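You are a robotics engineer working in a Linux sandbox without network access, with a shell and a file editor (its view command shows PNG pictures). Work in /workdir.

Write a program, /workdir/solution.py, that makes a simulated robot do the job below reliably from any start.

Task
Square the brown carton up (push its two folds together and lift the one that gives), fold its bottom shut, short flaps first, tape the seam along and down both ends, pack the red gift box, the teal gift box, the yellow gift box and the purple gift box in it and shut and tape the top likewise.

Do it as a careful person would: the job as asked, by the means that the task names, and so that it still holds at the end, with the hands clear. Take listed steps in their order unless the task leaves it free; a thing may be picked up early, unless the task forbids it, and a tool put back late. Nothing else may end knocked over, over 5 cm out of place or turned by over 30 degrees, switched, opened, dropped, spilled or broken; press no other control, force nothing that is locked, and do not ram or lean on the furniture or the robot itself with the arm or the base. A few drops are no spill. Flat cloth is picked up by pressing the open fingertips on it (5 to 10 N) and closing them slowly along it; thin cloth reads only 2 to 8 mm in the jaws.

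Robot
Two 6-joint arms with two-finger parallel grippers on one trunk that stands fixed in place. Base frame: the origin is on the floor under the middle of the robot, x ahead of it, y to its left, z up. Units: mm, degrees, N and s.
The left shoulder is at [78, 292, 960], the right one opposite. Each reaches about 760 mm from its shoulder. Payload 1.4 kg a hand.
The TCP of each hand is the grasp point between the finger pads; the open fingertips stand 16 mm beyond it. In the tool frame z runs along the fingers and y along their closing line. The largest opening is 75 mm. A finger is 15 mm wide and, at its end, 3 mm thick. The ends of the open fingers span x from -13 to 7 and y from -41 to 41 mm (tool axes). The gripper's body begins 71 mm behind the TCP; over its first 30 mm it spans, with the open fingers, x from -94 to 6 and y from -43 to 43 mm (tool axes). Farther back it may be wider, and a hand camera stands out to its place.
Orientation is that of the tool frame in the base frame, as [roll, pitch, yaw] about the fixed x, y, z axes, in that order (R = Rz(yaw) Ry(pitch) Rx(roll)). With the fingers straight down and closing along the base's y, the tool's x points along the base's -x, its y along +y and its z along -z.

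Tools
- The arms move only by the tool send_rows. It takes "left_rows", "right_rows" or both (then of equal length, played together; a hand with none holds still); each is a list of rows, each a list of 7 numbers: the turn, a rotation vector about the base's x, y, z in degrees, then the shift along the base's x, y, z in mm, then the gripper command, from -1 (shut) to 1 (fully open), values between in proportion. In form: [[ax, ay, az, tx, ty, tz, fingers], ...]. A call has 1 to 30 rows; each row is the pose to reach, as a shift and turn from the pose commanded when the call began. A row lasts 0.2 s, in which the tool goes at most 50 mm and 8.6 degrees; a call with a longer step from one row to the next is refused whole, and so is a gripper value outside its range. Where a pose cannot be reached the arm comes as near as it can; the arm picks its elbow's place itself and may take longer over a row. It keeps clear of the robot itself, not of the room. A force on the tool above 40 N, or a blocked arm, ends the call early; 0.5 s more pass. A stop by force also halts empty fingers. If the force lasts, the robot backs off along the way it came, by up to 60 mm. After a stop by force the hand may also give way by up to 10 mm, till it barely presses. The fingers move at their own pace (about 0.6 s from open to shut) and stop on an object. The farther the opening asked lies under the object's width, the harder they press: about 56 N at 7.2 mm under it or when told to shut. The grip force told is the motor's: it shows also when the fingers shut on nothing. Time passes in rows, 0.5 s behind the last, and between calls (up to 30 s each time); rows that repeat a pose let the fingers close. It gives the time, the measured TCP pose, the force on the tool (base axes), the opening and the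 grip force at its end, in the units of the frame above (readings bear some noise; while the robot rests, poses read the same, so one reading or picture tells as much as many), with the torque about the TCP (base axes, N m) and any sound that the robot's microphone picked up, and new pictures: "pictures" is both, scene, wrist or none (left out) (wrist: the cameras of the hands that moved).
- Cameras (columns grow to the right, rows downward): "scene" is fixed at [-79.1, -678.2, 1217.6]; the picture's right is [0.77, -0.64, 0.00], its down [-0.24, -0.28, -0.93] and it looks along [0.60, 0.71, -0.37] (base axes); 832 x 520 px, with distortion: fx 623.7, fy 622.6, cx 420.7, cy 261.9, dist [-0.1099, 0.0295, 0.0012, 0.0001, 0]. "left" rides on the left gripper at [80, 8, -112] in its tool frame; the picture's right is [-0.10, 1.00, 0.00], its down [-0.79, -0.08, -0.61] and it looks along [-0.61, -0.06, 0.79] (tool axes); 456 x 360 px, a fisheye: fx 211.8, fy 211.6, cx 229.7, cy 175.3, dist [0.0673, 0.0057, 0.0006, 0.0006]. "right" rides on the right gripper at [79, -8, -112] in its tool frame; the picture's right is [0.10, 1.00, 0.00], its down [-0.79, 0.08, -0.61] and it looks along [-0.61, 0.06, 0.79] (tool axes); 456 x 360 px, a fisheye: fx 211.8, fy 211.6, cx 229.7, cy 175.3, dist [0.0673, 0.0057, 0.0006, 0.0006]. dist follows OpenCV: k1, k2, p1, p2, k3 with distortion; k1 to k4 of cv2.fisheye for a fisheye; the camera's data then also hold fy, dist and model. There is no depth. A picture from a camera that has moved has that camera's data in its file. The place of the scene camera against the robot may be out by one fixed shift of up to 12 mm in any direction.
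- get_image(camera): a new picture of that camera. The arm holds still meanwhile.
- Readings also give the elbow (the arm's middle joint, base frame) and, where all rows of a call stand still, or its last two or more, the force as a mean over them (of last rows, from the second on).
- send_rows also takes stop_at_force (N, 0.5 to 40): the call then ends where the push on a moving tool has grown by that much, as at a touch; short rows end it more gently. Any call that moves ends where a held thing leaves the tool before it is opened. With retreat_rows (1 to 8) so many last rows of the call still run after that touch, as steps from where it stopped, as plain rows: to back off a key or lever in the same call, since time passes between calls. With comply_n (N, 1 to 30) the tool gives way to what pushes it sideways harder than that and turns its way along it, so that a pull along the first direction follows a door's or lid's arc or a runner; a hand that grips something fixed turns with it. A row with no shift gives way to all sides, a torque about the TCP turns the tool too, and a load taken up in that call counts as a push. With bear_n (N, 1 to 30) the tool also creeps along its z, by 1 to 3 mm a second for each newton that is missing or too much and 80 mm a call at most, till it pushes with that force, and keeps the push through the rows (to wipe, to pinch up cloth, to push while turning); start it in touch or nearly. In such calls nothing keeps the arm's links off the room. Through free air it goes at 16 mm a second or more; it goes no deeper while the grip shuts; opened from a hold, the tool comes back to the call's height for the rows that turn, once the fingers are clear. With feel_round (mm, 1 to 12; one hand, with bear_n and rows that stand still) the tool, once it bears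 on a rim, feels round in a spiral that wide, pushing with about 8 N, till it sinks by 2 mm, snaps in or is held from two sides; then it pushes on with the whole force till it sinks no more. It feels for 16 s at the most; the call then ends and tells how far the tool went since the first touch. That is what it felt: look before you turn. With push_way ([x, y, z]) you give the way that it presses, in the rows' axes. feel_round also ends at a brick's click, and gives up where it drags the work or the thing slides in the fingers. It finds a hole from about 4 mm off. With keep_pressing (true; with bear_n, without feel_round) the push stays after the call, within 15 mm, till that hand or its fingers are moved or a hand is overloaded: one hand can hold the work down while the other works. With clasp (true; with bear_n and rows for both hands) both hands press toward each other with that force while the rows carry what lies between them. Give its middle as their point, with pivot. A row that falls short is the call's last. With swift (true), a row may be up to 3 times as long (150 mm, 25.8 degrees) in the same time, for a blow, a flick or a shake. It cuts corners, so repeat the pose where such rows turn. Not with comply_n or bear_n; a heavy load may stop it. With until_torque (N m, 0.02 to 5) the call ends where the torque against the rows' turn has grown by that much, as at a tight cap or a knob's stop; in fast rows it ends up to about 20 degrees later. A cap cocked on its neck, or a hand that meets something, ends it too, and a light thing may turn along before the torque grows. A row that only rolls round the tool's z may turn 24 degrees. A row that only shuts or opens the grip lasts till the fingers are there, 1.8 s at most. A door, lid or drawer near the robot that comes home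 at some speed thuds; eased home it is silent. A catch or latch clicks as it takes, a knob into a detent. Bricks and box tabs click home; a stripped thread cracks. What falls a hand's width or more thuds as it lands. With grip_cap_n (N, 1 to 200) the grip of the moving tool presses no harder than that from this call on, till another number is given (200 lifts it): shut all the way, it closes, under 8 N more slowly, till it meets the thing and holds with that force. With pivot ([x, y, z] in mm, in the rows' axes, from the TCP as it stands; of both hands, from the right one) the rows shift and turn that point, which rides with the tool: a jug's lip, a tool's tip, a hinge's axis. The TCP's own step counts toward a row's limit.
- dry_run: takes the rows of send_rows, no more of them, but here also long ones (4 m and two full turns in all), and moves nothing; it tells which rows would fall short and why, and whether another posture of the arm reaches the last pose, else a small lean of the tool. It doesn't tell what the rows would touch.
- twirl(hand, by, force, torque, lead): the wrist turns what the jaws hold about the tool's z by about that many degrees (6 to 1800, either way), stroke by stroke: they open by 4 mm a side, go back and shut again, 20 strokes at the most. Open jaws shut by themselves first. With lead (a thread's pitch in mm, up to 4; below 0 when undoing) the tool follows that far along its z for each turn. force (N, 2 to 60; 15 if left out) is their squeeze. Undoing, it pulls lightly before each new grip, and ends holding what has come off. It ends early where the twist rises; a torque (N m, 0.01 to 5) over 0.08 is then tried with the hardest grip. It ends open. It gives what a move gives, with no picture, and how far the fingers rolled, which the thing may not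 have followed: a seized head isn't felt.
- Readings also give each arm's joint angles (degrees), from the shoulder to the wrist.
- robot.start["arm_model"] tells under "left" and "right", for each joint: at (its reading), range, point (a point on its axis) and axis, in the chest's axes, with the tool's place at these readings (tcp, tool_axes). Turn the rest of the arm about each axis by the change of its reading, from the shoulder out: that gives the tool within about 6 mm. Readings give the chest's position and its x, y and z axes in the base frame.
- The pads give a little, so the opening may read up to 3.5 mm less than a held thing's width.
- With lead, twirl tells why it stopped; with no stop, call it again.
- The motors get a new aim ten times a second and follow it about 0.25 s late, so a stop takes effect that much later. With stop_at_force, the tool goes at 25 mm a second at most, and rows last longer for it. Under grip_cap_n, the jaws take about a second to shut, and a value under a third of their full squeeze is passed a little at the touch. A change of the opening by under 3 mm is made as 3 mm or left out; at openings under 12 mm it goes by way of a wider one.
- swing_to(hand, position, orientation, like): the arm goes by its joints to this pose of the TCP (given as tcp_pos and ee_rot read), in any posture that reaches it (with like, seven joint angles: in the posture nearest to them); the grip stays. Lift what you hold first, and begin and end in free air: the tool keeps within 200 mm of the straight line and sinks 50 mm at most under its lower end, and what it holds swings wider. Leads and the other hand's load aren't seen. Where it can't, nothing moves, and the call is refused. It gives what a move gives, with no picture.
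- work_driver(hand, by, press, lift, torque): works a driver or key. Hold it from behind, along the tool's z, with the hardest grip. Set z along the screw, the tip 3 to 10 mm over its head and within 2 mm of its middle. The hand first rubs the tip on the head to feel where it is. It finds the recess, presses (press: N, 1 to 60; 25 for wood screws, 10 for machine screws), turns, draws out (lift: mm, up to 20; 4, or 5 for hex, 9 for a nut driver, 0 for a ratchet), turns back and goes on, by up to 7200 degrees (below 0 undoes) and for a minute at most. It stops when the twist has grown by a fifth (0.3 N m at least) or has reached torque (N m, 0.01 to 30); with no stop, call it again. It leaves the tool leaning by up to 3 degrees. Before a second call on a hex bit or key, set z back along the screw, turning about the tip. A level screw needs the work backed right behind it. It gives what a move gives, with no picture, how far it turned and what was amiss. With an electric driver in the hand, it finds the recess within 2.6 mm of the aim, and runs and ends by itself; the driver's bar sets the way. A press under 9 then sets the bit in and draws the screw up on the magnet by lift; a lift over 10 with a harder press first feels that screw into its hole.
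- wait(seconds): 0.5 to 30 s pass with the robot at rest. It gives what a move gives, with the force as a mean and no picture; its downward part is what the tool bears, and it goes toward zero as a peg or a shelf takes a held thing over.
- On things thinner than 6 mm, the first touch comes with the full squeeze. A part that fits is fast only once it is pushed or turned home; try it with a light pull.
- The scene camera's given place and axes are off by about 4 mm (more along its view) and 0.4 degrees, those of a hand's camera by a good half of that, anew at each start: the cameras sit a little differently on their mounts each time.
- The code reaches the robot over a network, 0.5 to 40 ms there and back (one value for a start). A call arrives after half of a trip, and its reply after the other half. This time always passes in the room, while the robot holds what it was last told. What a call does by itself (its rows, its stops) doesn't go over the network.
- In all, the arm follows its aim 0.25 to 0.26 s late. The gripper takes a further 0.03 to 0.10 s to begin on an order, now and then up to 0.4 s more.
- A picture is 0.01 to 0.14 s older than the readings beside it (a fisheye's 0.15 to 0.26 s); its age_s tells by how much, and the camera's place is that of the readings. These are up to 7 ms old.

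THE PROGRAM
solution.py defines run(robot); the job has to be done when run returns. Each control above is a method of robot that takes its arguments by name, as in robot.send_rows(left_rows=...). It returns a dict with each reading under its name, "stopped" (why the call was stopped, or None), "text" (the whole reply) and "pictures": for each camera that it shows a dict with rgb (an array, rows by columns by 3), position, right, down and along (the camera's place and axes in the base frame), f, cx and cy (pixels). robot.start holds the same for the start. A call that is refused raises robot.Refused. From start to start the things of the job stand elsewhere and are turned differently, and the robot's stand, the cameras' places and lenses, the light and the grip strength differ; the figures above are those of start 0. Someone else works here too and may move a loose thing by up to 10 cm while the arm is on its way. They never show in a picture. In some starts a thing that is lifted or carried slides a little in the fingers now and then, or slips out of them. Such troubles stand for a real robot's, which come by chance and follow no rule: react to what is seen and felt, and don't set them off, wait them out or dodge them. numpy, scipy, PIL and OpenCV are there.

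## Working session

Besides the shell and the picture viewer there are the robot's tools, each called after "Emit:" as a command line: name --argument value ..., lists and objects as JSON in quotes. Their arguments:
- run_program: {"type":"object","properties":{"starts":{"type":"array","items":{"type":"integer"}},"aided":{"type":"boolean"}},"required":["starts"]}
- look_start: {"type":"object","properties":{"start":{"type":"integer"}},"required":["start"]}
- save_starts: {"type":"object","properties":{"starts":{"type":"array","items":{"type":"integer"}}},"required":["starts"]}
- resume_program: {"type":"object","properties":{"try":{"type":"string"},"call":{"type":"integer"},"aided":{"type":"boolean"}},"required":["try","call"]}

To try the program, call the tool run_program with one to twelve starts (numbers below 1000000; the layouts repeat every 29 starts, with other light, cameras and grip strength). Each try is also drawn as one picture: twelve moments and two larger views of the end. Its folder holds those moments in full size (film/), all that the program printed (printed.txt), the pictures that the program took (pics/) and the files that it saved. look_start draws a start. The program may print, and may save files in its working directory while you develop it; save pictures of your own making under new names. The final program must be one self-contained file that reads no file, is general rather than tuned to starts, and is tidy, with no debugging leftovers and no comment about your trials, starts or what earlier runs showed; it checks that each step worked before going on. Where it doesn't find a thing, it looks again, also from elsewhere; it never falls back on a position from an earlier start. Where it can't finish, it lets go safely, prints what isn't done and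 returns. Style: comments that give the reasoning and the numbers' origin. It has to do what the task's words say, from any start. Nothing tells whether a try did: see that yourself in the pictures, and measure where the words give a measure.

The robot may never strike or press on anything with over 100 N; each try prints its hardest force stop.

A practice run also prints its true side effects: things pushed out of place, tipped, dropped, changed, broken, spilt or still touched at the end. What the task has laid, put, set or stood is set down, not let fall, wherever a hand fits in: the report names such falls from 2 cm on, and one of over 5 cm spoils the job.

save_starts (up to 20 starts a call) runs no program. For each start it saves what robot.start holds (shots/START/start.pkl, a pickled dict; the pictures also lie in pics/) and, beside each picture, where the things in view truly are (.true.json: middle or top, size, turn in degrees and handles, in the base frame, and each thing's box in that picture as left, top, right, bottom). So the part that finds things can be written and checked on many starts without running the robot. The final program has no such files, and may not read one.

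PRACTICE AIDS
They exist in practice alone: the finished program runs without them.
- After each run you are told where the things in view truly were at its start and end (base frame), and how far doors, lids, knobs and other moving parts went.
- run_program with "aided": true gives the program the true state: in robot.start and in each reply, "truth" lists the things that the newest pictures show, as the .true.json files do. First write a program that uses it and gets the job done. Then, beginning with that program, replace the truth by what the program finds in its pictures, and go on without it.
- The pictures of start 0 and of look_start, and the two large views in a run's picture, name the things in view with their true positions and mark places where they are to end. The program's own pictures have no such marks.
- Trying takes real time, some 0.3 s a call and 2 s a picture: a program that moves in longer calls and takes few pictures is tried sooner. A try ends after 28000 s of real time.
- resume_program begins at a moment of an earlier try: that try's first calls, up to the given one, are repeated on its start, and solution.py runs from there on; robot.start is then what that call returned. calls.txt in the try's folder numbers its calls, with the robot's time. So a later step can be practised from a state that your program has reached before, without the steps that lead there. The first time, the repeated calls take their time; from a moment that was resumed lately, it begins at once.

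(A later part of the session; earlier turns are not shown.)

```bash
cd /workdir && cat src/c_things.py && sed -n 1,260p src/f_steps.py
```

```text
# ---------------------------------------------------------------- the things of the job

SHORT, LONG = 0, 1
BOARD = 3.5  # thickness of the carton's card
FLAP = 76.4  # from hinge to edge
INSIDE = (150, 220)  # length of the short and the long walls
HALF_HEIGHT = (46.7, 50.7)  # the long walls are taller, so that their flaps lie on the short ones
FLAT = 2.1  # corner angle of the flat carton: the card's thickness keeps it from 0
SIDES = [(SHORT, -1), (SHORT, 1), (LONG, -1), (LONG, 1)]


class Carton:
    """The carton as a hinged model.

    U runs along the seam, to the right; A points to the end that is worked on; N = A x U points
    away from the robot when it stands, and up when it lies. `corner` is 90 when it is square.
    `flaps` and `under` are the fold angles, in the order of SIDES, at that end and the other."""

    def __init__(self, centre, U, A=Z, corner=90.0, flaps=(0,) * 4, under=(0,) * 4):
        self.centre, self.U, self.A, self.N = np.array(centre, float), U, A, np.cross(A, U)
        self.corner, self.flaps, self.under = corner, flaps, under
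        self.axes = np.array([U, self.N, A]).T
        self.yaw = heading(U)

    @classmethod
    def standing(cls, x, y, yaw, corner=90.0, sealed=False, flaps=(0,) * 4):
        """On its upright flaps, or on its sealed bottom."""
        height = HALF_HEIGHT[LONG] + (BOARD / 2 if sealed else FLAP)
        return cls((x, y, TABLE + height), yawed(yaw)[:, 0], Z, corner, flaps, (90 * sealed,) * 4)

    @classmethod
    def lying(cls, x, y, yaw, corner=90.0, sealed=False):
        """On a long wall, whose middle is at x, y, with the end to work on toward the robot."""
        U, ahead, _ = yawed(yaw).T
        centre = np.array([x, y, TABLE + BOARD]) + INSIDE[SHORT] / 2 * (U * cosd(corner) + Z * sind(corner))
        return cls(centre, U, -ahead, corner, under=(90 * sealed,) * 4)

    def but(self, **changes):
        return Carton(**{key: changes.get(key, getattr(self, key)) for key in ("centre", "U", "A", "corner", "flaps", "under")})

    def point(self, u, n, a):
        """a counts from the short flaps' hinges."""
        return self.centre + self.axes @ [u, n, a + HALF_HEIGHT[SHORT]]

    def local(self, p):
        return (p - self.point(0, 0, 0)) @ self.axes

    def wall(self, kind, sign):
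        """Its middle, its direction and its outward normal."""
        slant = self.U * cosd(self.corner) + self.N * sind(self.corner)
        along, across = (slant, self.U * INSIDE[LONG]) if kind == SHORT else (self.U, slant * INSIDE[SHORT])
        out = sign * unit(across - along * (across @ along))
        return self.centre + sign * across / 2 + out * BOARD / 2, along, out

    def flap(self, kind, sign, fold, end=1):
        """The middle of its hinge, its direction from there, and the normal of its outer face."""
        middle, _, out = self.wall(kind, sign)
        A = end * self.A
        return middle + A * HALF_HEIGHT[kind], A * cosd(fold) - out * sind(fold), out * cosd(fold) + A * sind(fold)

    def panels(self):
        """{(end, kind, sign): Block}; end 0 is the wall."""
        panels = {}
        for k, (kind, sign) in enumerate(SIDES):
            middle, along, out = self.wall(kind, sign)
            panels[0, kind, sign] = Block(middle, np.array([along, self.A, out]).T, (INSIDE[kind], 2 * HALF_HEIGHT[kind], BOARD))
            for end, folds in ((1, self.flaps), (-1, self.under)):
                hinge, outward, normal = self.flap(kind, sign, folds[k], end)
                panels[end, kind, sign] = Block(hinge + outward * FLAP / 2, np.array([along, outward, normal]).T, (INSIDE[kind] - 6, FLAP, BOARD))
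        return panels

    def blocks(self, *but_for):
        return [block for key, block in self.panels().items() if key not in but_for]

    def hull(self):
        """One block round the walls and what is below them."""
        top = self.point(0, 0, 6)
        size = (227 + 150 * abs(cosd(self.corner)), 150 * sind(self.corner) + 7, top[2] - TABLE)
        return Block((*top[:2], (top[2] + TABLE) / 2), self.axes, size)


GIFTS = ("red", "teal", "yellow", "purple")
GIFT = np.array([54, 54, 76.0])
ON_BOARD = TABLE + 8

# A thing that stands level: the middle of its foot, and its yaw.
Place = namedtuple("Place", "foot yaw")


def gift_block(gift):
    return Block(gift.foot + Z * GIFT[2] / 2, yawed(gift.yaw), GIFT)


# The tape gun in its own frame: the origin is the roller's middle, x runs from the handle to the
# nose, y from the roller's side to the roll's. It lies with z up.
ROLL = np.array([-104.5, 57.5, 0])  # middle of the roll of tape, whose radius is 55
ROLLER = 12.5  # radius
GUN_CENTRE, GUN_WEIGHT = np.array([-121, 50, 0.0]), 4.4
GUN_BALLS = np.array([(x, 33, 0, 20) for x in (-281, -251, -221, -191)] + [(-6, 8, z, 20) for z in (-15, 15)]
                     + [(*(ROLL + 28 * yawed(a)[:, 0]), 36) for a in range(0, 360, 60)], float)


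def gun_frame(gun):
    """Origin and axes of a lying gun, whose Place is that of its roll."""
    axes = yawed(gun.yaw)
    return gun.foot + Z * 29 - axes @ ROLL, axes


def gun_blocks(gun):
    origin, axes = gun_frame(gun)
    return ([Block(origin + axes @ [-232, 33, 0], axes, (126, 22, 36)), Block(origin + axes @ [-16, 10, 0], axes, (60, 50, 58))]
            + [Block(origin + axes @ ROLL, axes @ yawed(a), (102, 43, 58)) for a in (0, 45, 90, 135)])
# ---------------------------------------------------------------- the job

WORK_YAW = -52.0
PARK = {"left": Way(np.array([250, 230, 990.0]), DOWN, 75), "right": Way(np.array([250, -110, 990.0]), DOWN, 75)}
ASIDE = Way(np.array([210, 335, 990.0]), DOWN)  # the left hand, clear of the swing of the tape gun

# The right hand while it lifts the fold, in the flat carton's frame: the pad of its outer finger is the ramp.
RAMP_POINT = np.array([0, -37.5, 16])
RAMP_START, RAMP_END = frame((-0.65, 0.2, -1), -Y), frame((-0.68, 0.21, -0.7), np.array([-0.14, -0.98, -0.15]))
FLAT_RIM = [(u, v, 0) for u in np.linspace(-113, 263, 9) for v in np.linspace(-127, 127, 7) if abs(u - 75) > 180 or abs(v) > 120]

# Ways to pinch a flap, in its frame (along the hinge, normal, toward the edge).
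PINCHES = np.array([frame((sind(a), 0, -cosd(a)), s * X) for a in range(-60, 61, 5) for s in (1, -1)])
PINCH_AT = 57  # from the hinge: the pads lie wholly on the flap

RIDGE_TIPS = np.array([(x, y, 16.0) for x in (-8, 7) for y in (-3, 3)])
RIDGES = unit(np.array([(x, y, -20) for x in (-33, 7) for y in (-11, 11)]) - RIDGE_TIPS)
RAMP_REACH = 24


def ridge_slopes(R, inward):
    """Slopes of the shut fingers' four long edges, seen along the flap's edge."""
    ridges = RIDGES @ np.swapaxes(R, -1, -2)
    return np.degrees(np.arctan2(ridges[..., 2], ridges @ inward))


def ramp_place(box, sign, u, slope, fold, up):
    """Where the fingertip is while the sloping fingers lie on a long flap's edge."""
    hinge, outward, normal = box.flap(LONG, sign, fold)
    slope = min(slope, 90 - fold)
    down = RAMP_REACH * (sign * box.N * cosd(slope) - Z * sind(slope))
    return hinge + box.U * u + outward * FLAP + normal * BOARD / 2 + down + Z * up + sign * box.N * 0.6 * min(up, 25)


def gun_grip(lean, side, x):
    """The hand on the gun's handle, in the gun's frame; side 1 has its camera toward the nose."""
    return np.array([x, 33, -6.0]), frame((sind(lean), 0, -cosd(lean)), side * X)


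WORKING_GRIP = gun_grip(12, 1, -188)
ON_WALL, ON_TOP = 113.5 + ROLLER, 5.8 + ROLLER  # the roller's middle when it touches the carton


def on_gun(gun, grip):
    origin, axes = gun_frame(gun)
    return Way(origin + axes @ grip[0], axes @ grip[1], point=ZERO)


def flap_frame(box, sign, u, fold):
    hinge, outward, _ = box.flap(LONG, sign, fold)
    return hinge + box.U * u + outward * PINCH_AT, np.array([box.U, np.cross(outward, box.U), outward]).T


def between(a, b, f):
    return a + (b - a) * f


def ease(f):
    f = np.clip(f, 0, 1)
    return f * f * (3 - 2 * f)


class Job:
    def __init__(self, robot):
        self.arms = Arms(robot)
        self.eyes = Eyes(robot, self.arms)
        self.box = None

    def around(self):
        return ROOM + self.eyes.blocks()

    def travel(self, pace=42, **goals):
        self.arms.travel(goals, self.around() + self.box.blocks(), pace)

    def look(self):
        """With both hands out of the way, see where the carton has got to."""
        self.travel(**PARK)
        self.box = self.eyes.carton(self.box)

    def spot(self, length, width, yaw, wish, room=12, overhang=15):
        """The free place nearest to `wish` for a footprint of this size."""
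        x, y = np.meshgrid(np.arange(330, 640, 5.0), np.arange(-330, 20, 5.0))
        centres = np.c_[x.ravel(), y.ravel(), np.full(x.size, TABLE + 4)]
        k = np.linspace(-0.5, 0.5, 9)
        rim = np.array([(a * length, b * width, 0) for a in k for b in k if max(abs(a), abs(b)) == 0.5]) @ yawed(yaw).T
        points = centres[:, None] + rim
        free = clearance(np.concatenate([points, np.zeros(points.shape[:2] + (1,))], -1), self.eyes.footprints())
        cost = norm(centres[:, :2] - wish) + 5 * shortfall(free, room) + 2 * shortfall(points[..., 0].min(1), self.eyes.edge - overhang)
        note('spot', centres[cost.argmin()], free[cost.argmin()])  # DEV
        return centres[cost.argmin(), :2]

    def work_spot(self):
        """The tape gun pushes the carton some way along its seam, so room is left at its left end."""
        U = yawed(WORK_YAW)[:2, 0]
        return self.spot(227 + 24, 157, WORK_YAW, np.array([455, -140]) - 12 * U) + 12 * U

    # -------- squaring

    def lie_cost(self, x, y, yaw):
        """How badly a place suits for squaring, for arrays of places of the flat carton: 0 is good."""
        axes, origin = yawed(yaw), np.stack([x, y, np.full_like(x, TABLE + BOARD)], -1)
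        spots = lambda points: origin[:, None] + np.array(points, float) @ np.swapaxes(axes, 1, 2)
        room = lambda points, blocks: clearance(np.pad(spots(points), ((0, 0), (0, 0), (0, 1))), blocks)
        R = axes @ RAMP_START
        q, margin = inverse("right", spots([(268, -35, 0)])[:, 0] - R @ RAMP_POINT, R)
        cost = shortfall(margin, 12) + shortfall(clearance(body("right", q, 75)[:, TIPS:], self.around()[1:]), 14)
        cost += shortfall(spots([(0, -125, 0)])[:, 0, 0], 322)  # nearer, the left hand meets the robot's plate
        cost += 3 * shortfall(room(FLAT_RIM + [(280, v, 0) for v in (-50, -20)], self.eyes.footprints()), 8)
        cost += shortfall(room([(-110, v, 70) for v in range(-120, 121, 20)], self.eyes.gift_blocks()), 45) / 8
        return cost + shortfall(spots([(u, -127, 0) for u in (0, 260)])[..., 0].min(1), self.eyes.edge + 5) / 4

    def shift_flat(self):
        """Slide the flat carton to where both hands can work on it; returns False if it lies there."""
        arms, flat = self.arms, self.box
        origin = flat.wall(LONG, -1)[0]
        x, y, yaw = (v.ravel() for v in np.meshgrid(np.arange(440, 561, 10.0), np.arange(-210, -29, 10.0), np.arange(-108, -73, 4.0)))
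        x, y, yaw = np.r_[origin[0], x], np.r_[origin[1], y], np.r_[flat.yaw, yaw]
        bad = self.lie_cost(x, y, yaw)
        k = np.argmin(bad + (np.hypot(x - x[0], y - y[0]) + 2 * abs(yaw - yaw[0])) / 8)
        note('lie', bad[0], bad[k], x[k], y[k], yaw[k])  # DEV
        if bad[0] < bad[k] + 40:
            return False
        # The open fingertips press on the middle: their pads hold better than the table does.
        ends = [np.array([x[i], y[i], TABLE + 2 * BOARD]) + yawed(yaw[i]) @ [75, 0, 0] for i in (0, k)]
        spin = yawed(yaw[k] - yaw[0])
        stops = [Stop(p + z * Z, T, self.around()) for p, T in zip(ends, (np.eye(3), spin)) for z in (0, 40)]
        R = rank("right", stops, lambda G: 0 * G[..., 0, 0], among=yawed(np.arange(0, 360, 10)) @ DOWN, opening=75).R[0]
        self.travel(right=Way(ends[0] + 45 * Z, R, 75))
        arms.settle({"right": Way(ends[0] + 12 * Z, R)})
        arms.go({"right": [Way(ends[0], R, force=-f * Z) for f in (2, 8)]}, pace=6)
        pull = 2.5 * unit(ends[1] - ends[0])
        arms.go({"right": [Way(ends[0], R, force=pull - 8 * Z), Way(ends[1], spin @ R, force=pull - 8 * Z)]}, pace=8, learn=0.8, free={"right": Z})
        arms.go({"right": Way(ends[1], spin @ R, force=pull - 8 * Z)}, pace=8)
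        arms.relax()
        arms.go({"right": [Way(arms.at("right"), spin @ R), Way(ends[1] + 50 * Z, spin @ R)]}, pace=12)
        self.box = Carton.lying(x[k], y[k], yaw[k], FLAT)
        return True

    def open_up(self):
        """Press the lower layer down by its ledge and lift the right fold."""
        arms, flat = self.arms, self.box
        U, V = flat.U, -flat.A
        axes, origin = np.array([U, V, Z]).T, flat.wall(LONG, -1)[0] + Z * BOARD / 2
        at = lambda u, v, z: origin + axes @ [u, v, z]
        reach = lambda c: np.array([(*at(-110 + r * cosd(c), v, r * sind(c)), 4) for r in range(30, 151, 20) for v in range(-120, 121, 30)])
        widest = max([c for c in range(90, 121, 2) if clearance(reach(c), self.eyes.gift_blocks()) > 12] + [90])
        sweep = Block(at(40, 0, 85), axes, (540, 254, 130))
        pin = choose("left", [Stop(at(0, v, z), blocks=self.around() + [sweep]) for v, z in ((-125, 0), (-140, 45))],
                     lambda G: angle(G[..., 2], axes @ [0.1, 0.75, -0.8]) ** 2 / 50 + angle(G[..., 0], -U) ** 2 / 600, want=8)

        def ramp(u, z, force=ZERO):
            return Way(at(u, -35, z), axes @ RAMP_START, 75, force, RAMP_POINT)

        def lift(corner, force=1.5):
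            R = axes @ turn(rotvec(RAMP_END @ RAMP_START.T) * np.clip((corner - 15) / 45, 0, 1)) @ RAMP_START
            return ramp(110 + 142 * cosd(corner), 142 * sind(corner) - 4 * cosd(corner), force * (Z * cosd(corner) - U * sind(corner)))._replace(R=R)

        self.travel(left=Way(at(0, -142, 60), pin, 0), right=ramp(272, 70))
        arms.settle({"left": Way(at(0, -140, 22), pin), "right": ramp(272, 40)})
        arms.settle({"left": Way(at(0, -140, 6.5), pin), "right": ramp(272, 4)}, pace=10)
        arms.go({"left": Way(at(0, -119, 6.5), pin), "right": ramp(272, -2.5)}, pace=4)
        arms.go({"left": [Way(at(0, -119, 0), pin, force=-f * Z) for f in (3, 9)]}, pace=5)
        arms.go({"right": ramp(252, -3.5, -3 * U)}, pace=4)
        arms.go({"right": [lift(c) for c in (0, 10, 20, 30)]}, pace=8)
        self.eyes.peek()  # DEV
        arms.go({"right": [lift(c) for c in np.linspace(40, widest + 3, 9)]}, pace=12)
        arms.wait(9)  # a crease keeps more of its bend when it is held
        self.eyes.peek()  # DEV
        arms.go({"right": [lift(c, 0) for c in np.linspace(widest, 45, 7)]}, pace=15)
        arms.go({"left": [Way(at(0, -125, 0), pin), Way(at(0, -160, 45), pin)],
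                 "right": [lift(45, 0), lift(45, 0)._replace(at=at(255, -45, 150))]}, pace=15)
        self.box = Carton.lying(*origin[:2], flat.yaw, 0.55 * widest)

    def stand_up(self, sealed):
        """Pinch the upper flap of the lying carton and turn it onto its far end, at the work place.

        The hand cannot lie level so near the robot: it comes down at the pitch `first`, and turns
        less than the carton does. The flap's crease takes up the difference."""
        arms, box = self.arms, self.box
        goal = Carton.standing(*self.work_spot(), WORK_YAW, box.corner, sealed)
        depth, half = goal.centre[2] - TABLE, box.centre[2] - TABLE
        steepest, free = 76, 66  # from `free` on, the carton stands on its far edge and drops onto its end

        def held(t, u, first):
            f = min(t / free, 1)
            U, ahead, _ = yawed(between(box.yaw, goal.yaw, ease(f))).T
            edge = between(box.centre - box.A * depth - Z * half, goal.centre - goal.N * half - Z * depth, ease(f))
            lift = 10 * np.sqrt(abs(np.sin(np.pi * f))) - 3 * (t > free)
            centre = edge + turn(-U * t) @ (Z * half - ahead * depth) + Z * lift
            return flap_frame(box.but(centre=centre, U=U, A=turn(-U * t) @ -ahead), 1, u, t - between(first, steepest, f))

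        def around_edge(u, first):
            """Where the open jaws have the flap, which is still level, between them."""
            p, F = held(0, u, first)
            return flap_frame(box, 1, u, 0)[0] + (FLAP - PINCH_AT) * (box.A - F[:, 2]) + 17 * np.tan(np.radians(first)) * unit(Z - F[:, 2] * F[2, 2])

        options = []
        for u, first in ((u, first) for u in (-50, -25, 0, 25) for first in (18, 26, 35)):
            frames = [held(t, u, first) for t in (0, 20, 40, 60, 75, 90)]
            stops = [Stop(p, F @ frames[0][1].T, self.around()) for p, F in frames]
            stops += [Stop(around_edge(u, first) + d * frames[0][1][:, 2], np.eye(3), self.around() + box.blocks((1, LONG, 1))) for d in (0, 50)]
            stops += [stops[5]._replace(at=stops[5].at + z * Z, blocks=goal.blocks((1, LONG, 1))) for z in (0, 50)]
            best = rank("right", stops, lambda G: (G[..., 2] @ box.U) ** 2 * 6, among=frames[0][1] @ PINCHES, point=ZERO, opening=46)
            balance = u + 75 * cosd(box.corner)  # how far the pinch is from above the carton's middle
            options.append((best.cost[0] + abs(balance) / 15 + first / 8, best.room[0], u, first, frames[0][1].T @ best.R[0]))
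        cost, room, u, first, grip = min(options, key=lambda o: o[0])
        note('stand', cost, room, u, first, grip.round(2).tolist())  # DEV
        if room < -3:
            raise Trouble("no way to turn the carton up")

        def way(t):
            p, F = held(t, u, first)
            return Way(p, F @ grip, point=ZERO)

        inside = way(0)._replace(at=around_edge(u, first), opening=46)
        before = inside._replace(at=inside.at - 50 * inside.R[:, 2])
        self.travel(right=before._replace(at=before.at + 15 * Z))
        arms.settle({"right": before})
        arms.go({"right": inside}, pace=10, learn=0.5)
        self.eyes.peek()  # DEV
        self.pinch({"right": way(0)})
        self.eyes.peek()  # DEV
        for start, end in ((0, 30), (30, free), (free, 90)):
            arms.go({"right": [way(t) for t in np.linspace(start, end, 6)[1:]]}, pace=14)
            self.eyes.peek()  # DEV
        done = way(90)._replace(at=between(way(90).at, flap_frame(goal, 1, u, 0)[0], 0.6), opening=44)
        arms.go({"right": done}, dwell=3)
        arms.relax()
        arms.go({"right": done._replace(at=done.at + 55 * Z)})
        self.box = goal

    def pinch(self, ways):
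        self.arms.go({h: w._replace(opening=0) for h, w in ways.items()}, dwell=6, grip_cap_n=25)
        note('pinch', [self.arms.width(h) for h in ways])  # DEV

    def pull_square(self, widest=135, hold=10):
        """Pinch both long flaps and pull the corners past square, since the creases spring back."""
        arms, box = self.arms, self.box
        x, y = self.work_spot()
        goal = Carton.standing(x, y, WORK_YAW)
        state = lambda f, corner: box.but(centre=between(box.centre, goal.centre, f), U=yawed(between(box.yaw, goal.yaw, f))[:, 0], corner=corner)
        states = [state(0, box.corner), state(1, 90), state(1, widest)]
        grips, rankings = {"left": (1, -70), "right": (-1, 70)}, {}
        for h, (sign, u) in grips.items():
            frames = [flap_frame(b, sign, u, 0) for b in states]
            stops = [Stop(p + z * Z, F @ frames[0][1].T, self.around() + b.blocks((1, LONG, sign)), [b.panels()[1, LONG, sign]])
                     for b, (p, F) in zip(states, frames) for z in (0, 50)]
            rankings[h] = rank(h, stops, lambda G: (G[..., 2] @ box.U) ** 2 * 4, among=frames[0][1] @ PINCHES, point=ZERO, opening=30, want=10)
        chosen, _ = choose_both(**rankings)

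        def ways(b, up=0, opening=None, pull=0):
            frames = {h: flap_frame(b, *grips[h], 0) for h in SIDE}
            line = unit(frames["right"][0] - frames["left"][0])
            return {h: Way(p + up * Z, F @ box.axes.T @ chosen[h], opening, SIDE[h] * pull * line, ZERO) for h, (p, F) in frames.items()}

        self.travel(**ways(box, 75, 45))
        arms.settle(ways(box, 48))
        arms.go(ways(box), pace=10, learn=0.5)
        self.pinch(ways(box))
        self.eyes.peek()  # DEV
```

```bash
cd /workdir && sed -n 260,500p src/f_steps.py
```

```text
        self.eyes.peek()  # DEV
        corners = np.linspace(box.corner, widest, 9)
        arms.go(together([ways(state(min(k / 4, 1), c), pull=min(k, 3)) for k, c in enumerate(corners)]), pace=12)
        self.eyes.peek()  # DEV
        arms.go(ways(state(1, widest), pull=6))
        arms.wait(hold)
        self.eyes.peek()  # DEV
        arms.go(together([ways(state(1, c)) for c in np.linspace(widest, 90, 5)]), pace=15, learn=0.7)
        arms.go(ways(goal))
        self.eyes.peek()  # DEV
        arms.go(ways(goal, opening=40), dwell=3)
        arms.relax()
        arms.go(ways(goal, 55))
        self.box = goal

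    # -------- folding

    def fold_short(self, folds):
        """Push both short flaps in with the shut fingertips, by {hand: angle}; returns their ways."""
        arms, box = self.arms, self.box
        lean = {"left": 0.12, "right": 0}  # share of the flap's turn that the hand follows

        def place(h, fold, n, out):
            hinge, outward, normal = box.flap(SHORT, SIDE[h], fold)
            return hinge + 44 * outward + out * normal + n * box.N, turn(-box.N * SIDE[h] * fold * lean[h]), normal

        def ranking(h, n):
            s, stops = SIDE[h], []
            for share, out, up in ((0, 32, 0), (0.3, 4, 0), (0.7, 4, 0), (1.02, 4, 0)):
                p, T, _ = place(h, share * folds[h], n, out)
                flap = box.but(flaps=(share * folds[h],) * 2 + (0, 0)).panels()[1, SHORT, s]
                stops.append(Stop(p + up * Z, T, self.around() + box.blocks((1, SHORT, -1), (1, SHORT, 1)), [flap]))
            return rank(h, stops, lambda G: angle(G[..., 2], -Z - 0.4 * s * box.U) ** 2 / 200 + abs(n) / 10, keep=600, want=14)

        chosen, aside = choose_both(**{h: merged({n: ranking(h, n) for n in (-30, -15, 0, 15)}) for h in SIDE})

        def ways(share, out=4, up=0, effort=1):
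            result = {}
            for h in SIDE:
                p, T, normal = place(h, share * folds[h], aside[h], out)
                result[h] = Way(p + up * Z, T @ chosen[h], 0, -normal * effort * 5.3 * min(share * 8, 1))
            return result

        self.travel(**ways(0, 38, 50))
        arms.go(ways(0, 32), learn=0.8)
        for first, last in ((0, 0.3), (0.3, 0.6), (0.6, 0.85), (0.85, 0.97), (0.97, 1)):
            arms.go(together([ways(f) for f in np.linspace(first, last, 4)]), pace=11, learn=0.5)
            self.eyes.peek()  # DEV
        arms.wait(9)
        return ways

    def ramps(self, signs, stops_of=None):
        """Hand orientations to fold the long flaps {hand: sign}, and a function for their ways."""
        box = self.box
        rankings = {}
        for h, sign in signs.items():
            inward, stops = -sign * box.N, []
            for fold, up in ((0, 40), (0, 0), (30, 0), (60, 0), (90, 0)):
                panels = box.but(flaps=(90, 90, fold, fold)).panels()
                stops.append(Stop(ramp_place(box, sign, SIDE[h] * 8, 42, fold, up), np.eye(3), self.around(), [panels[1, LONG, -1], panels[1, LONG, 1], box.hull()]))
            rankings[h] = rank(h, stops, lambda G: (ridge_slopes(G, inward).min(-1) - 42) ** 2 / 20
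                               + 30 * shortfall(-SIDE[h] * G[..., 2] @ box.U, 0.3) + 30 * shortfall(SIDE[h] * G[..., 0] @ box.U, 0.1), want=16)
        chosen, _ = choose_both(**rankings)

        def way(h, fold, up=0, effort=1.0):
            sign, R = signs[h], chosen[h]
            slopes = ridge_slopes(R, -sign * box.N)
            tilt = np.interp(fold, (0, 45, 65, 90), (slopes.min() - 10, 30, 20, 0))
            lever = np.interp(fold, (80 - slopes.min(), 90 - slopes.min()), (FLAP, FLAP - RAMP_REACH))
            force = (-sign * box.N * sind(tilt) - Z * cosd(tilt)) * (380 + 1.5 * fold) / lever / sind(tilt + fold)
            return Way(ramp_place(box, sign, SIDE[h] * 8, slopes.min(), fold, up), R, 0, effort * force, RIDGE_TIPS[slopes.argmin()])

        return way

    def fold_bottom(self):
        arms = self.arms
        short = self.fold_short({"left": 145, "right": 145})
        arms.relax()
        arms.go(together([short(f, effort=0) for f in (0.8, 0.6, 0.48)] + [short(0.42, up=75, effort=0)]))
        self.box = self.box.but(flaps=(90, 90, 0, 0))

    def fold_long(self):
        arms = self.arms
        ramp = self.ramps({"left": -1, "right": 1})
        both = lambda *a, **k: {h: ramp(h, *a, **k) for h in SIDE}
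        self.travel(**both(0, 55, 0))
        arms.go(both(0, 25, 0), learn=0.8)
        arms.go(both(0, 12, 0), learn=0.8)
        arms.go(both(0, 0, 0.7), pace=9)
        for first, last in ((0, 15), (15, 30), (30, 50), (50, 70), (70, 92)):
            arms.go(together([both(f) for f in np.linspace(first, last, 3)[1:]]), pace=9, learn=0.4)
            self.eyes.peek()  # DEV
        arms.go(both(92, effort=1.3), dwell=25)
        self.eyes.peek()  # DEV
        arms.relax()
        arms.go(together([both(f, effort=0.2) for f in (90, 70, 45)] + [both(35, 50, 0)]))
        self.box = self.box.but(flaps=(90, 90, 50, 50))

    # -------- taping

    def grip_gun(self, way):
        arms = self.arms
        self.travel(right=way._replace(at=way.at + 75 * Z, opening=52))
        arms.settle({"right": way._replace(at=way.at + 40 * Z)})
        arms.settle({"right": way}, pace=12)
        arms.go({"right": way._replace(opening=0)}, dwell=5, grip_cap_n=200)
        note('handle', arms.width("right"))  # DEV

    def leave_gun(self, way):
        arms = self.arms
        arms.load["right"], arms.held["right"] = (ZERO, 0.0), ()
        arms.go({"right": way._replace(at=way.at - 3 * Z)}, pace=4)
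        arms.go({"right": way._replace(opening=52)}, dwell=3)
        arms.relax()
        arms.go({"right": way._replace(at=way.at + 70 * Z)})

    def slide_gun(self, goal):
        """Slide and turn the lying gun on its board."""
        arms, start = self.arms, self.eyes.gun
        path = [Place(between(start.foot, goal.foot, f), between(start.yaw, goal.yaw, f)) for f in np.linspace(0, 1, 7)]
        grips = [gun_grip(lean, -1, -226) for lean in (0, 8, 16, 24)]
        grip = max(grips, key=lambda g: min(14, *(arms.solve("right", on_gun(p, g))[1] for p in path)))
        self.grip_gun(on_gun(start, grip))
        arms.go({"right": [on_gun(p, grip)._replace(force=2.5 * Z) for p in path]}, pace=9)
        self.leave_gun(on_gun(goal, grip))
        self.eyes.gun = goal

    def gun_station(self):
        """Where the gun must lie for the working grip, which the last joint can't turn to as the gun is found."""
        gun, options = self.eyes.gun, []
        for back, yaw in ((b, a) for b in range(0, 141, 20) for a in range(10, 81, 3)):
            place = Place(gun.foot - back * yawed(gun.yaw)[:, 0], yaw)
            way = on_gun(place, WORKING_GRIP)
            margin = min(self.arms.solve("right", way._replace(at=way.at + z * Z))[1] for z in (0, 75))
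            options.append((shortfall(margin, 9) + back / 20 + yaw / 10, back, yaw, place))
        note('station', min(options)[:3])  # DEV
        return min(options)[-1]

    def take_gun(self):
        arms, way = self.arms, on_gun(self.eyes.gun, WORKING_GRIP)
        self.grip_gun(way)
        p, R = WORKING_GRIP
        arms.held["right"] = (np.c_[(GUN_BALLS[:, :3] - p) @ R, GUN_BALLS[:, 3]],)
        arms.load["right"] = ((GUN_CENTRE - p) @ R, GUN_WEIGHT)
        self.station, self.eyes.gun = self.eyes.gun, None
        arms.go({"right": [way._replace(at=way.at + z * Z) for z in (15, 75)]}, pace=10)

    def put_gun(self):
        arms, way = self.arms, on_gun(self.station, WORKING_GRIP)
        self.travel(pace=26, right=way._replace(at=way.at + 75 * Z))
        arms.go({"right": way._replace(at=way.at + 25 * Z)}, learn=0.8)
        arms.go({"right": way._replace(at=way.at + 8 * Z)}, pace=8, learn=0.8)
        arms.go({"right": way}, pace=4)
        self.leave_gun(way)
        self.eyes.gun = self.station

    def gun(self, u, a, tilt, force=ZERO):
        """The gun with its roller on the seam's line, its handle leaning by `tilt` to the left."""
        U, (grip_at, grip) = self.box.U, WORKING_GRIP
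        axes = np.array([U * sind(tilt) - Z * cosd(tilt), Z * sind(tilt) + U * cosd(tilt), -self.box.N]).T
        return Way(self.box.point(u, 0, a), axes @ grip, None, force, -grip_at @ grip)

    def follow(self, sign):
        """The roller on an end wall shows how far the carton has slid."""
        slid = self.box.local(self.arms.at("right"))[0] - sign * ON_WALL
        note('slid', slid)  # DEV
        self.box = self.box.but(centre=self.box.centre + self.box.U * slid)

    def tape_on(self):
        """Roll the gun up the right wall and along the seam."""
        arms, U, gun = self.arms, self.box.U, self.gun

        # The left hand's two fingertips hold the two long flaps down, and the carton against the
        # roller. The steeper the hand, the harder it can press and the better its pads grip.
        def hold(a, opening, force=ZERO, pitch=None):
            return Way(self.box.point(-50, 0, a), frame(U * cosd(pitch or steepest) - Z * sind(pitch or steepest), -U), opening, force)

        steepest = max([p for p in range(40, 86, 3) if all(arms.solve("left", hold(a, 0, pitch=p))[1] > 9 for a in (0, 75))] + [40])
        note('holder', steepest)  # DEV
        self.travel(pace=26, right=gun(ON_WALL + 40, -20, -3))
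        self.travel(left=hold(75, 75))
        arms.settle({"left": hold(58, 75), "right": gun(ON_WALL + 18, -40, -3)})
        arms.go({"left": [hold(38, 70, -4 * Z), hold(24, 58, -9 * Z), hold(10, 50, -11 * Z)]}, pace=8, learn=0.5, free={"left": Z})
        pressing = hold(6, 50, -17 * Z)
        arms.go({"left": pressing, "right": gun(ON_WALL, -40, -3, -1 * U)}, pace=6, learn=0.6, free={"left": Z, "right": U})
        self.eyes.peek()  # DEV
        arms.go({"left": pressing._replace(force=pressing.force + 2.5 * U), "right": gun(ON_WALL, -40, -3, -6.5 * U)}, pace=6, learn=0.6, free={"left": Z, "right": U})
        for a in (-20, 0):
            arms.go({"right": gun(ON_WALL, a, -3, 1.5 * Z - 6.5 * U)}, pace=6, learn=0.4, free={"right": U})
            self.eyes.peek()  # DEV
        self.follow(1)
        arms.go({"right": [gun(ON_WALL - 4, ON_TOP + 2, 0, 2 * Z - 1.5 * U), gun(ON_WALL - 26, ON_TOP + 3, 0, -U)]}, pace=6)
        arms.go({"right": [gun(ON_WALL - 28, ON_TOP, 0, -U - 7 * Z), gun(70, ON_TOP, 0, -U - 9 * Z)]}, pace=7, learn=0.6, free={"right": Z})
        arms.go({"right": gun(45, ON_TOP, 0, -U - 9 * Z)}, pace=7, learn=0.6, free={"right": Z})
        self.eyes.peek()  # DEV

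        # The tape holds the flaps now. The left hand makes way, and presses beside the seam.
        along = [(5, ON_TOP, 12), (-35, ON_TOP, 28), (-65, ON_TOP, 44), (-90, ON_TOP, 58)]
        down = [(-ON_WALL - 10, 0, 62), (-ON_WALL, -48, 62), (-ON_WALL - 8, -48, 28)]
        passing = np.concatenate([arms.body("right", arms.solve("right", gun(*w))[0]) for w in along + down])
        best = merged({u: rank("left", [Stop(self.box.point(u, 58, a), blocks=self.around(), near=[self.box.hull()]) for a in (6, 45)],
                               lambda G: (angle(G[..., 2], -Z) - 40) ** 2 / 300, other=passing, want=22, keep=1200) for u in (-78, -40, 0)})
        note('press', best.cost[0], best.room[0], best.variant[0], (self.box.axes.T @ best.R[0]).T[[0, 2]].round(2).tolist())  # DEV
        press = lambda a, force=ZERO: Way(self.box.point(best.variant[0], 58, a), best.R[0], 0, force)
        arms.relax("left")
        arms.go({"left": [pressing._replace(at=arms.at("left"), force=ZERO), hold(60, 50)]})
        self.travel(left=press(50))
        arms.go({"left": press(20)}, learn=0.8)
        arms.go({"left": [press(6, -2 * Z), press(6, -15 * Z)]}, pace=9)
        self.eyes.peek()  # DEV
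        for w in along:
            arms.go({"right": gun(*w, -U - 7 * Z)}, pace=8, learn=0.6, free={"right": Z})

    def tape_off(self):
        """Roll down the left wall, and cut."""
        arms, U, gun, pressing = self.arms, self.box.U, self.gun, self.arms.way["left"]
        arms.go({"right": [gun(-105, ON_TOP, 62, -U - 5 * Z), gun(-ON_WALL, ON_TOP - 6, 62, -U - Z), gun(-ON_WALL - 10, -2, 62, -Z)]}, pace=6)
        self.eyes.peek()  # DEV
        arms.go({"right": gun(-ON_WALL, -6, 62, 2.5 * U)}, pace=6, learn=0.6, free={"right": U})
        self.follow(-1)
        arms.go({"left": pressing._replace(force=pressing.force - 2.5 * U), "right": gun(-ON_WALL, -6, 62, 6 * U)}, pace=6, learn=0.5, free={"left": Z, "right": U})
        self.eyes.peek()  # DEV
        for a in (-28, -50):
            arms.go({"right": gun(-ON_WALL, a, 62, 6 * U - Z)}, pace=6, learn=0.5, free={"right": U})
            self.eyes.peek()  # DEV
        for out, a, tilt, push in ((3, -50, 36, 4), (8, -50, 24, 3), (8, -62, 24, 3), (30, -62, 24, 0), (50, -50, 30, 0)):
            arms.go({"right": gun(-ON_WALL - out, a, tilt, push * U)}, pace=9)
            if "snap" in arms.heard[-1]:
                break
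        arms.relax()
        arms.go({"left": [pressing._replace(force=ZERO)] * 2, "right": [gun(-ON_WALL - 25, -45, 40), gun(-ON_WALL - 40, -30, 40)]})
        arms.go({"left": pressing._replace(at=pressing.at + 45 * Z, force=ZERO), "right": gun(-ON_WALL - 35, 55, 40)})
        self.box = self.box.but(flaps=(90,) * 4)
        self.travel(pace=26, right=gun(ON_WALL, 80, 0))
```

```bash
cd /workdir && cat dev/harness.py dev/exp.py dev/build.py dev/fake.py dev/t5.py dev/s.sh dev/crop.py; grep -n "def roll" -A45 dev/job.py
```

```text
# ================================================================ DEV HARNESS
import pickle,sys
np.set_printoptions(precision=1,suppress=True,linewidth=220)
_out=None; CALL=[0]; JOB=[None]
I=lambda v:'('+','.join(str(int(round(x))) for x in v)+')'
def _f(a):
    if isinstance(a,(float,np.floating)): return f'{a:.1f}'
    if isinstance(a,(tuple,list)) and not hasattr(a,'_fields'): return '['+' '.join(x if isinstance(x,str) else f'{x:.2f}'.rstrip('0').rstrip('.') if isinstance(x,float) else _f(x) for x in a)+']'
    return str(a)
def note(*a):
    global _out
    if _out is None: _out=open('say.txt','w')
    print(*map(_f,a),file=_out,flush=True)
TRUTH={}
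def _truth(r):
    for t in r.get('truth',[]): TRUTH[t['name']]=dict(t,call=CALL[0])
def _log(s):
    CALL[0]+=1; r=s.reply; b=JOB[0].box if JOB[0] else None; _truth(r)
    if not hasattr(s,'_last'): s._last={}
    out=[]
    for h in SIDE:
        w=s.way[h]
        if s._last.get(h) is w and norm(s._last[h+'p']-s.at(h))<2: continue
        s._last[h]=w; s._last[h+'p']=s.at(h); L=(lambda v:v@b.axes) if b else (lambda v:v)
        out.append(f"{h[0]}{I(b.local(s.at(h)) if b else s.at(h))} e{I(L(s.at(h)-w.at))} F{I(L(s.push(h)))} o{s.width(h):.0f}")
    note(CALL[0],f"{r['clock']:.0f}s",*out,r['stopped'] or '',r.get('heard',''))
Arms.log=_log
def state(r):
    T={t['name']:t for t in r.get('truth',[])}; out=[]
    for n,t in T.items():
        if 'now' in t and (abs(t['now'])>1.5) and not any(k in n for k in('back wall','left wall')): out.append(''.join(w[0] for w in n.split()[2:]).upper()+f"={t['now']:.0f}")
    if 'brown carton left wall' in T and 'brown carton right wall' in T:
        a,b=[np.array(T[f'brown carton {s} wall']['centre']) for s in('left','right')]; out.append(I((a+b)/2)+f'y{heading(b-a):.0f}')
    if 'brown carton' in T: out.append(f"t{T['brown carton']['tilt']}")
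    note('     ',*sorted(out))
class TruthEyes:
    def __init__(s,robot,arms):
        s.robot,s.arms=robot,arms; _truth(robot.start); s.gifts={}; s.boards=[]; s.gun=None; s.edge=300; s.card=[]
    def blocks(s): return s.boards+s.card+[gift_block(g) for g in s.gifts.values()]+(gun_blocks(s.gun) if s.gun else [])
    def gift_blocks(s): return [gift_block(g) for g in s.gifts.values()]
    def footprints(s): return s.boards+s.card
    def peek(s,*cams):
        for c in cams or ('scene',):
            r=s.robot.get_image(camera=c); CALL[0]+=1; _truth(r)
        state(r)
    def layout20(s):
        s.edge=265; s.boards=[Block((439,123,744),yawed(86),(200,200,8)),Block((460,-529,744),yawed(-10),(330,160,8))]
        s.gun=Place(np.array([460,-529,ON_BOARD])+yawed(-10)@[36.5,7.5,0],-10.)
        s.gifts={c:Place(np.array([x,y,ON_BOARD]),a) for c,x,y,a in(('red',485,70,89),('teal',492,170,82),('yellow',385,77,84),('purple',393,177,91))}
        s.card=[Block((730,-130,860),yawed(10),(120,400,240))]
    def carton(s,guess):
        if FAKE: return guess
        n0=CALL[0]
        for c in ('scene','right','left'):
            s.peek(c)
            if all(TRUTH.get(f'brown carton {k} wall',{'call':-1})['call']>n0 for k in('left','right')): break
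        T={n[13:]:t for n,t in TRUTH.items() if n.startswith('brown carton')}
        a,b=[np.array(T[f'{k} wall']['centre']) for k in('left','right')]; U=unit((b-a)*[1,1,0]); c=T['right wall']['now']
        return guess.but(centre=(a+b)/2,U=U,A=Z if guess.A[2]>.5 else np.cross(U,Z),corner=c+FLAT*(c<20))
def _key(r): return np.array([r['clock'],*r['right_tcp_pos'],*r['left_tcp_pos']])
def keep(job,tag=''):
    a={k:v for k,v in job.arms.__dict__.items() if k not in('robot','reply','_last')}; e={k:v for k,v in job.eyes.__dict__.items() if k not in('robot','arms')}
    j={k:v for k,v in job.__dict__.items() if k not in('arms','eyes')}
    job.arms.wait(.5); note('=== KEPT',tag,'at call',CALL[0])
    def enc(v):
        if isinstance(v,(Block,Carton)): return ('@',type(v).__name__,v.__dict__)
        if hasattr(v,'_fields'): return ('@',type(v).__name__,[enc(x) for x in v])
        if isinstance(v,dict): return {k:enc(x) for k,x in v.items()}
        if isinstance(v,list): return [enc(x) for x in v]
        if type(v).__module__==enc.__module__ and hasattr(v,'__dict__'): return ('@',type(v).__name__,enc(v.__dict__))
        return v
    if not FAKE: pickle.dump((enc(a),enc(e),enc(j),CALL[0],TRUTH),open('/workdir/dev/st/'+'_'.join(map(str,_key(job.arms.reply))),'wb'))
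def restore(job):
    def dec(v):
        if isinstance(v,tuple) and v and isinstance(v[0],str) and v[0]=='@':
            c=globals()[v[1]]
            if isinstance(v[2],list): return c(*map(dec,v[2]))
            o=c.__new__(c); o.__dict__.update(dec(v[2]))
            if c is Block: o.__init__(o.centre,o.axes,2*o.half)
            return o
        if isinstance(v,dict): return {k:dec(x) for k,x in v.items()}
        if isinstance(v,list): return [dec(x) for x in v]
        return v
    me=_key(job.arms.reply); d,f=min((abs(np.array(f.split('_'),float)-me).max(),f) for f in os.listdir('/workdir/dev/st'))
    assert d<2,'no state'
    a,e,j,CALL[0],T=pickle.load(open('/workdir/dev/st/'+f,'rb')); job.arms.__dict__.update(dec(a)); job.eyes.__dict__.update(dec(e)); job.__dict__.update(dec(j)); TRUTH.update(T); JOB[0]=job
FAKE=False
if 'Eyes' not in globals(): Eyes=TruthEyes
def start20(robot):
    job=Job(robot); JOB[0]=job; CALL[0]=18; cal=pickle.load(open('/workdir/dev/cal_20.pkl','rb')); job.eyes.layout20()
    for h in SIDE: job.arms.offset[h]=cal[h][:6]; job.arms.shift[h]=cal[h][12:15]
    job.arms.regain(); return job
def why(h,stops,R,point=TIP,opening=0):
    for k,s in enumerate(stops):
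        q,m=inverse(h,s.at-s.turn@R@point,s.turn@R); b=body(h,q,opening)
        note('  ',k,I(s.at),I(q),f'm{m:.0f}',f'c{clearance(b[TIPS:],s.blocks):.0f}',f'n{clearance(b[FINGERS:],s.near):.0f}')
WHY=False
def run(robot):
    job=Job(robot); restore(job); job.tape_on(); keep(job,'corner'); job.tape_off()
    job.put_gun(); job.look(); job.eyes.peek('left','right'); keep(job,'put')
"build.py [final|dev] : concatenates src/*.py (and dev/harness.py + dev/exp.py) into solution.py"
import sys,glob,re
mode=sys.argv[1] if len(sys.argv)>1 else 'dev'
src='\n\n'.join(open(f).read() for f in sorted(glob.glob('/workdir/src/[a-z]_*.py')))
if mode=='final':
    src='\n'.join(l for l in src.split('\n') if not l.rstrip().endswith('# DEV'))
    open('/workdir/solution.py','w').write(src)
else:
    open('/workdir/dev/lib.py','w').write("import os\nos.environ['OMP_NUM_THREADS']=os.environ['OPENBLAS_NUM_THREADS']='1'\n"+src+'\n\n'+open('/workdir/dev/harness.py').read())
    open('/workdir/solution.py','w').write(open('/workdir/dev/lib.py').read()+'\n\n'+open('/workdir/dev/exp.py').read())
"kinematic stand-in for the robot: checks reach of an experiment without the simulator"
import sys,os,pickle,time; sys.path.insert(0,'/workdir/dev')
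import lib; from lib import *
lib.FAKE=True; lib._out=sys.stdout
class F:
    class Refused(Exception): pass
    def __init__(s,i=20):
        s.start=pickle.load(open(f'/workdir/shots/{i}/start.pkl','rb')); s.r=dict(s.start); s.r['stopped']=None; s.t=0
        s.p={h:(np.array(s.start[h+'_tcp_pos']),Rotation.from_euler('xyz',s.start[h+'_ee_rot'],degrees=True).as_matrix()) for h in SIDE}
    def send_rows(s,left_rows=None,right_rows=None,**k):
        r=dict(s.r); s.t+=.2*len(left_rows or right_rows)+.5; r['clock']=s.t
        assert not(left_rows and right_rows) or len(left_rows)==len(right_rows)
        for h,rows in (('left',left_rows),('right',right_rows)):
            if rows:
                last=s.p[h]
                for w in rows:
                    p,R=s.p[h][0]+w[3:6],turn(w[:3])@s.p[h][1]; q,m=inverse(h,p,R)
                    if m<0: print('ROW OUT',h,p,q)
                    if norm(p-last[0])>50 or norm(rotvec(R@last[1].T))>8.6: print('ROW LONG',h,norm(p-last[0]),norm(rotvec(R@last[1].T)))
                    last=p,R
                s.p[h]=(p,R); r[h+'_tcp_pos']=list(p); r[h+'_ee_rot']=list(Rotation.from_matrix(R).as_euler('xyz',degrees=True)); r[h+'_opening']=(w[6]+1)*37.5
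        a=getattr(s,'arms',None)
        for h in SIDE if a else ():   # pretend that the world pushes back exactly
            w=a.way[h]; q=inverse(h,*s.p[h])[0]; q=q-np.degrees(a.torque(h,a.solve(h,w)[0],w.point,w.force)/STIFFNESS); p,R=forward(h,q)
            r[h+'_tcp_pos']=list(p); r[h+'_ee_rot']=list(Rotation.from_matrix(R).as_euler('xyz',degrees=True))
            if norm(p-s.p[h][0])>100: print('LAG',h,norm(p-s.p[h][0]).round())
        s.r=r; return r
    def wait(s,seconds): s.t+=seconds; return s.r
    def swing_to(s,**k): return s.r
    def get_image(s,camera): return {'pictures':s.start['pictures'],'truth':[]}
def quiet():
    lib.Arms.log=lambda s:None; lib.TruthEyes.peek=lambda s,*a:None
from fake import *
quiet(); r=F(); job=start20(r); r.arms=job.arms; job.box=Carton.standing(453,-147,-53.7,flaps=(90,90,53,53)); t=time.time(); job.look(); home=job.eyes.gun
for f in (lambda:job.slide_gun(job.gun_station()),job.take_gun,job.tape_on,job.tape_off,job.put_gun,lambda:job.slide_gun(home)):
    f(); print('--',r.t,time.time()-t)
cat $(ls -d /workdir/runs/* | tail -1)/say.txt | sed -E 's/ ?[A-Z]{3}=-?0\.[0-9]//g; s/ ?(BW|LW)=[0-9.]+//g' | uniq
import sys,glob,cv2,numpy as np,os
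# usage: crop.py RUN cam x0 x1 y0 y1 scale cols [from to]
run=sorted(glob.glob('/workdir/runs/*'))[-1] if sys.argv[1]=='L' else glob.glob(f'/workdir/runs/{int(sys.argv[1]):03d}_*')[0]
x0,x1,y0,y1=map(int,sys.argv[3:7]); k=float(sys.argv[7]); cols=int(sys.argv[8]); a,b=map(int,sys.argv[9:11]) if len(sys.argv)>9 else (1,9999); ims=[]
for f in sorted(glob.glob(f'{run}/pics/*_{sys.argv[2]}.png')):
    n=int(os.path.basename(f).split('_')[0])
    if a<=n<=b: im=cv2.resize(cv2.imread(f)[y0:y1,x0:x1],None,fx=k,fy=k,interpolation=cv2.INTER_CUBIC if k>1 else cv2.INTER_AREA); im=(255*(im/255.)**.85).astype(np.uint8); cv2.putText(im,str(n),(3,15),0,.5,(0,255,0),1); ims.append(im)
print(len(ims))
while len(ims)%cols: ims.append(np.zeros_like(ims[0]))
cv2.imwrite('/workdir/dev/z.png',np.vstack([np.hstack(ims[k:k+cols]) for k in range(0,len(ims),cols)]))
8:def roll(g,C,U,a,b,dest,O,N=3,off=(-33,-25),tm=50,looks=(15,30,45,60,75,90)):
9-    "a: half height now, b: half height after; tips the top away from the robot. off: clasp point ahead of / above the centre"
10-    F=np.cross(Z,U); T=lambda t:ex(-U*t); Rb=np.array([U,F,Z]).T; e0=np.r_[C[:2],740]+F*b; e1=np.r_[dest,740]-F*a
11-    axle=lambda t:e0+(e1-e0)*np.clip((t-10)/55,0,1)+T(t)@(F*(off[0]-b)+Z*(off[1]+a))
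12-    R={}
13-    for h,s in SIDE.items():
14-        path=[(axle(t)+s*U*115,T(t*tm/90)) for t in (0,30,60,90)]+[(axle(90)+s*U*140,T(tm)),(axle(0)+s*U*135,T(0))]
15-        wall=[Box(axle(45),Rb,(227,400,400))]
16-        R[h],*e=choose(h,path,lambda G:(ang(G[:,:,2],-s*U)-42)**2/100,O+wall,want=8); say(tm,h,(Rb.T@R[h]).T[[0,2]].round(2).tolist(),np.round(e))
17-    half=116; at=lambda t,out,dz=0,f=None:{h:tip(axle(t)+s*U*(half+out)+Z*dz,T(t*tm/90)@R[h],-1,*([] if f is None else [-s*U*N+f])) for h,s in SIDE.items()}
18-    seq=lambda L:{h:[w[h] for w in L] for h in SIDE}
19-    g.joint(**at(0,25,80)); g.go(**at(0,18),step=15); g.settle(1,**at(0,18)); g.go(**at(0,-3),step=4,hold=2); half=(g.at('right')-g.at('left'))@U/2; say('half',half); g.go(**at(0,0,0,0*Z),step=5,hold=2); g.look('scene'); t0=0
20-    for t1 in looks:
21-        g.go(**seq([at(t,0,0,.3*Z) for t in np.linspace(t0,t1,2+(t1-t0)//10)[1:]]),step=8,turn=4); g.look('scene'); t0=t1
22-    g.go(**at(90,0,-3),step=3); g.go(**at(90,25),step=8); g.look('scene')
23-    return at
24-def carton_boxes(C,B,short=(0,0),long=(0,0),far=0):
25-    "B: length, towards the open end, across. Flap angles at the open end (- side, + side); far: angle of those at the other end"
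26-    U,A,N=B.T; out={}
27-    for name,n,t,off,wide,hi,angles in (('short',U,N,111.75,150,46.7,short),('long',N,U,76.75,220,50.7,long)):
28-        for s,a in zip((-1,1),angles):
29-            out['wall',name,s]=Box(C+s*off*n,np.array([t,A,n]).T,(wide+7,2*hi,3.5))
30-            for e,b in ((1,a),(-1,far)):
31-                d=e*A*cosd(b)-s*n*sind(b); out[e,name,s]=Box(C+s*off*n+e*A*hi+d*38.2,np.array([t,d,np.cross(t,d)]).T,(wide-6,76.4,3.5))
32-    return out
33-def stand(g,C,U,b,dest,O,h='right',H0=15,H1=72):
34-    "lying box -> standing, by its upper long flap. b: centre to far end"
35-    F=np.cross(Z,U); T=lambda t:ex(-U*t); Rb=np.array([U,F,Z]).T; e0=np.r_[C[:2],740]+F*b; e1=np.r_[dest,740]-F*78.5; tm=H1-10
36-    def way(t,u0,R0,dz=0):
37-        f=min(t/tm,1); H=T(H0+(H1-H0)*f); lift=10*np.sin(np.pi*f)**.5 if 0<f<1 else 0
38-        return e0+(e1-e0)*f*f*(3-2*f)+Z*(lift+dz)+T(t)@Rb@[u0,-50.7-b,155.25]+H@F*-58,H@R0
39-    def score(u0,R0):
40-        W=[way(t,u0,R0) for t in (0,20,40,tm,75,90)]; W+=[(W[0][0]-T(H0)@F*40-12*Z,W[0][1]),(W[-1][0]-W[-1][1][:,2]*35,W[-1][1])]
41-        P,r,q,m=body(h,np.array([w[0] for w in W]),np.array([w[1] for w in W]),10); K=carton_boxes(C,np.array([U,-F,Z]).T); Pb,rb,_,_=body(h,np.array([W[0][0]-12*Z,W[-2][0]]),np.array([W[0][1]]*2),38)
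42-        return min(m.min(),clearance(P,r,O).min(),15,clearance(Pb,rb,[K[k] for k in K if k!=(1,'long',1)]).min(),clearance(Pb,rb,[K[1,'long',1]],len(rb)-28).min())
43-    sc,u0,psi,fl=max((score(u0,Rb@frame((sind(psi),cosd(psi),0),(fl,0,0)))-abs(psi)/20-abs(u0)/20,u0,psi,fl) for u0 in (-30,0,30) for psi in range(-50,51,10) for fl in (1,-1)); say(sc,u0,psi,fl)
44-    R0=Rb@frame((sind(psi),cosd(psi),0),(fl,0,0)); p,R=way(0,u0,R0); g.point=dict(g.point,**{h:np.zeros(3)}); g.easy=False
45-    p=p-Z*12; pre=(p-T(H0)@F*40,R,0)
46-    g.joint(**{h:(pre[0]+Z*60-F*10,R,0)}); g.go(**{h:[(pre[0]-F*10,R,0),pre]}); g.settle(1,**{h:pre}); g.go(**{h:(p,R,0)},step=10); g.go(**{h:(*way(0,u0,R0),-1)},hold=6,grip_cap_n=20); g.look('scene'); t0=0
47-    for t1 in (30,tm,76,90):
48-        g.go(**{h:[way(t,u0,R0,-3*(t>tm)) for t in np.linspace(t0,t1,5)[1:]]},step=12,turn=4); g.look('scene'); t0=t1
49-    p,R=way(90,u0,R0); g.go(**{h:(p+F*10,R,0)},hold=4); g.go(**{h:(p+F*10-R[:,2]*35,R,0)},step=10); g.look('scene'); g.easy=True; g.point=dict(g.point,**{h:TIP})
50-def iron(d,pitch=46): return frame(d*cosd(pitch)-Z*sind(pitch),Z)
51-def standing(g):
52-    t=g.T['brown carton inside']; return np.array([*t['top'][:2],t['top'][2]-45]),Rz(t['yaw'])[:,0]
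53-def shut(g,C,U,O):
```

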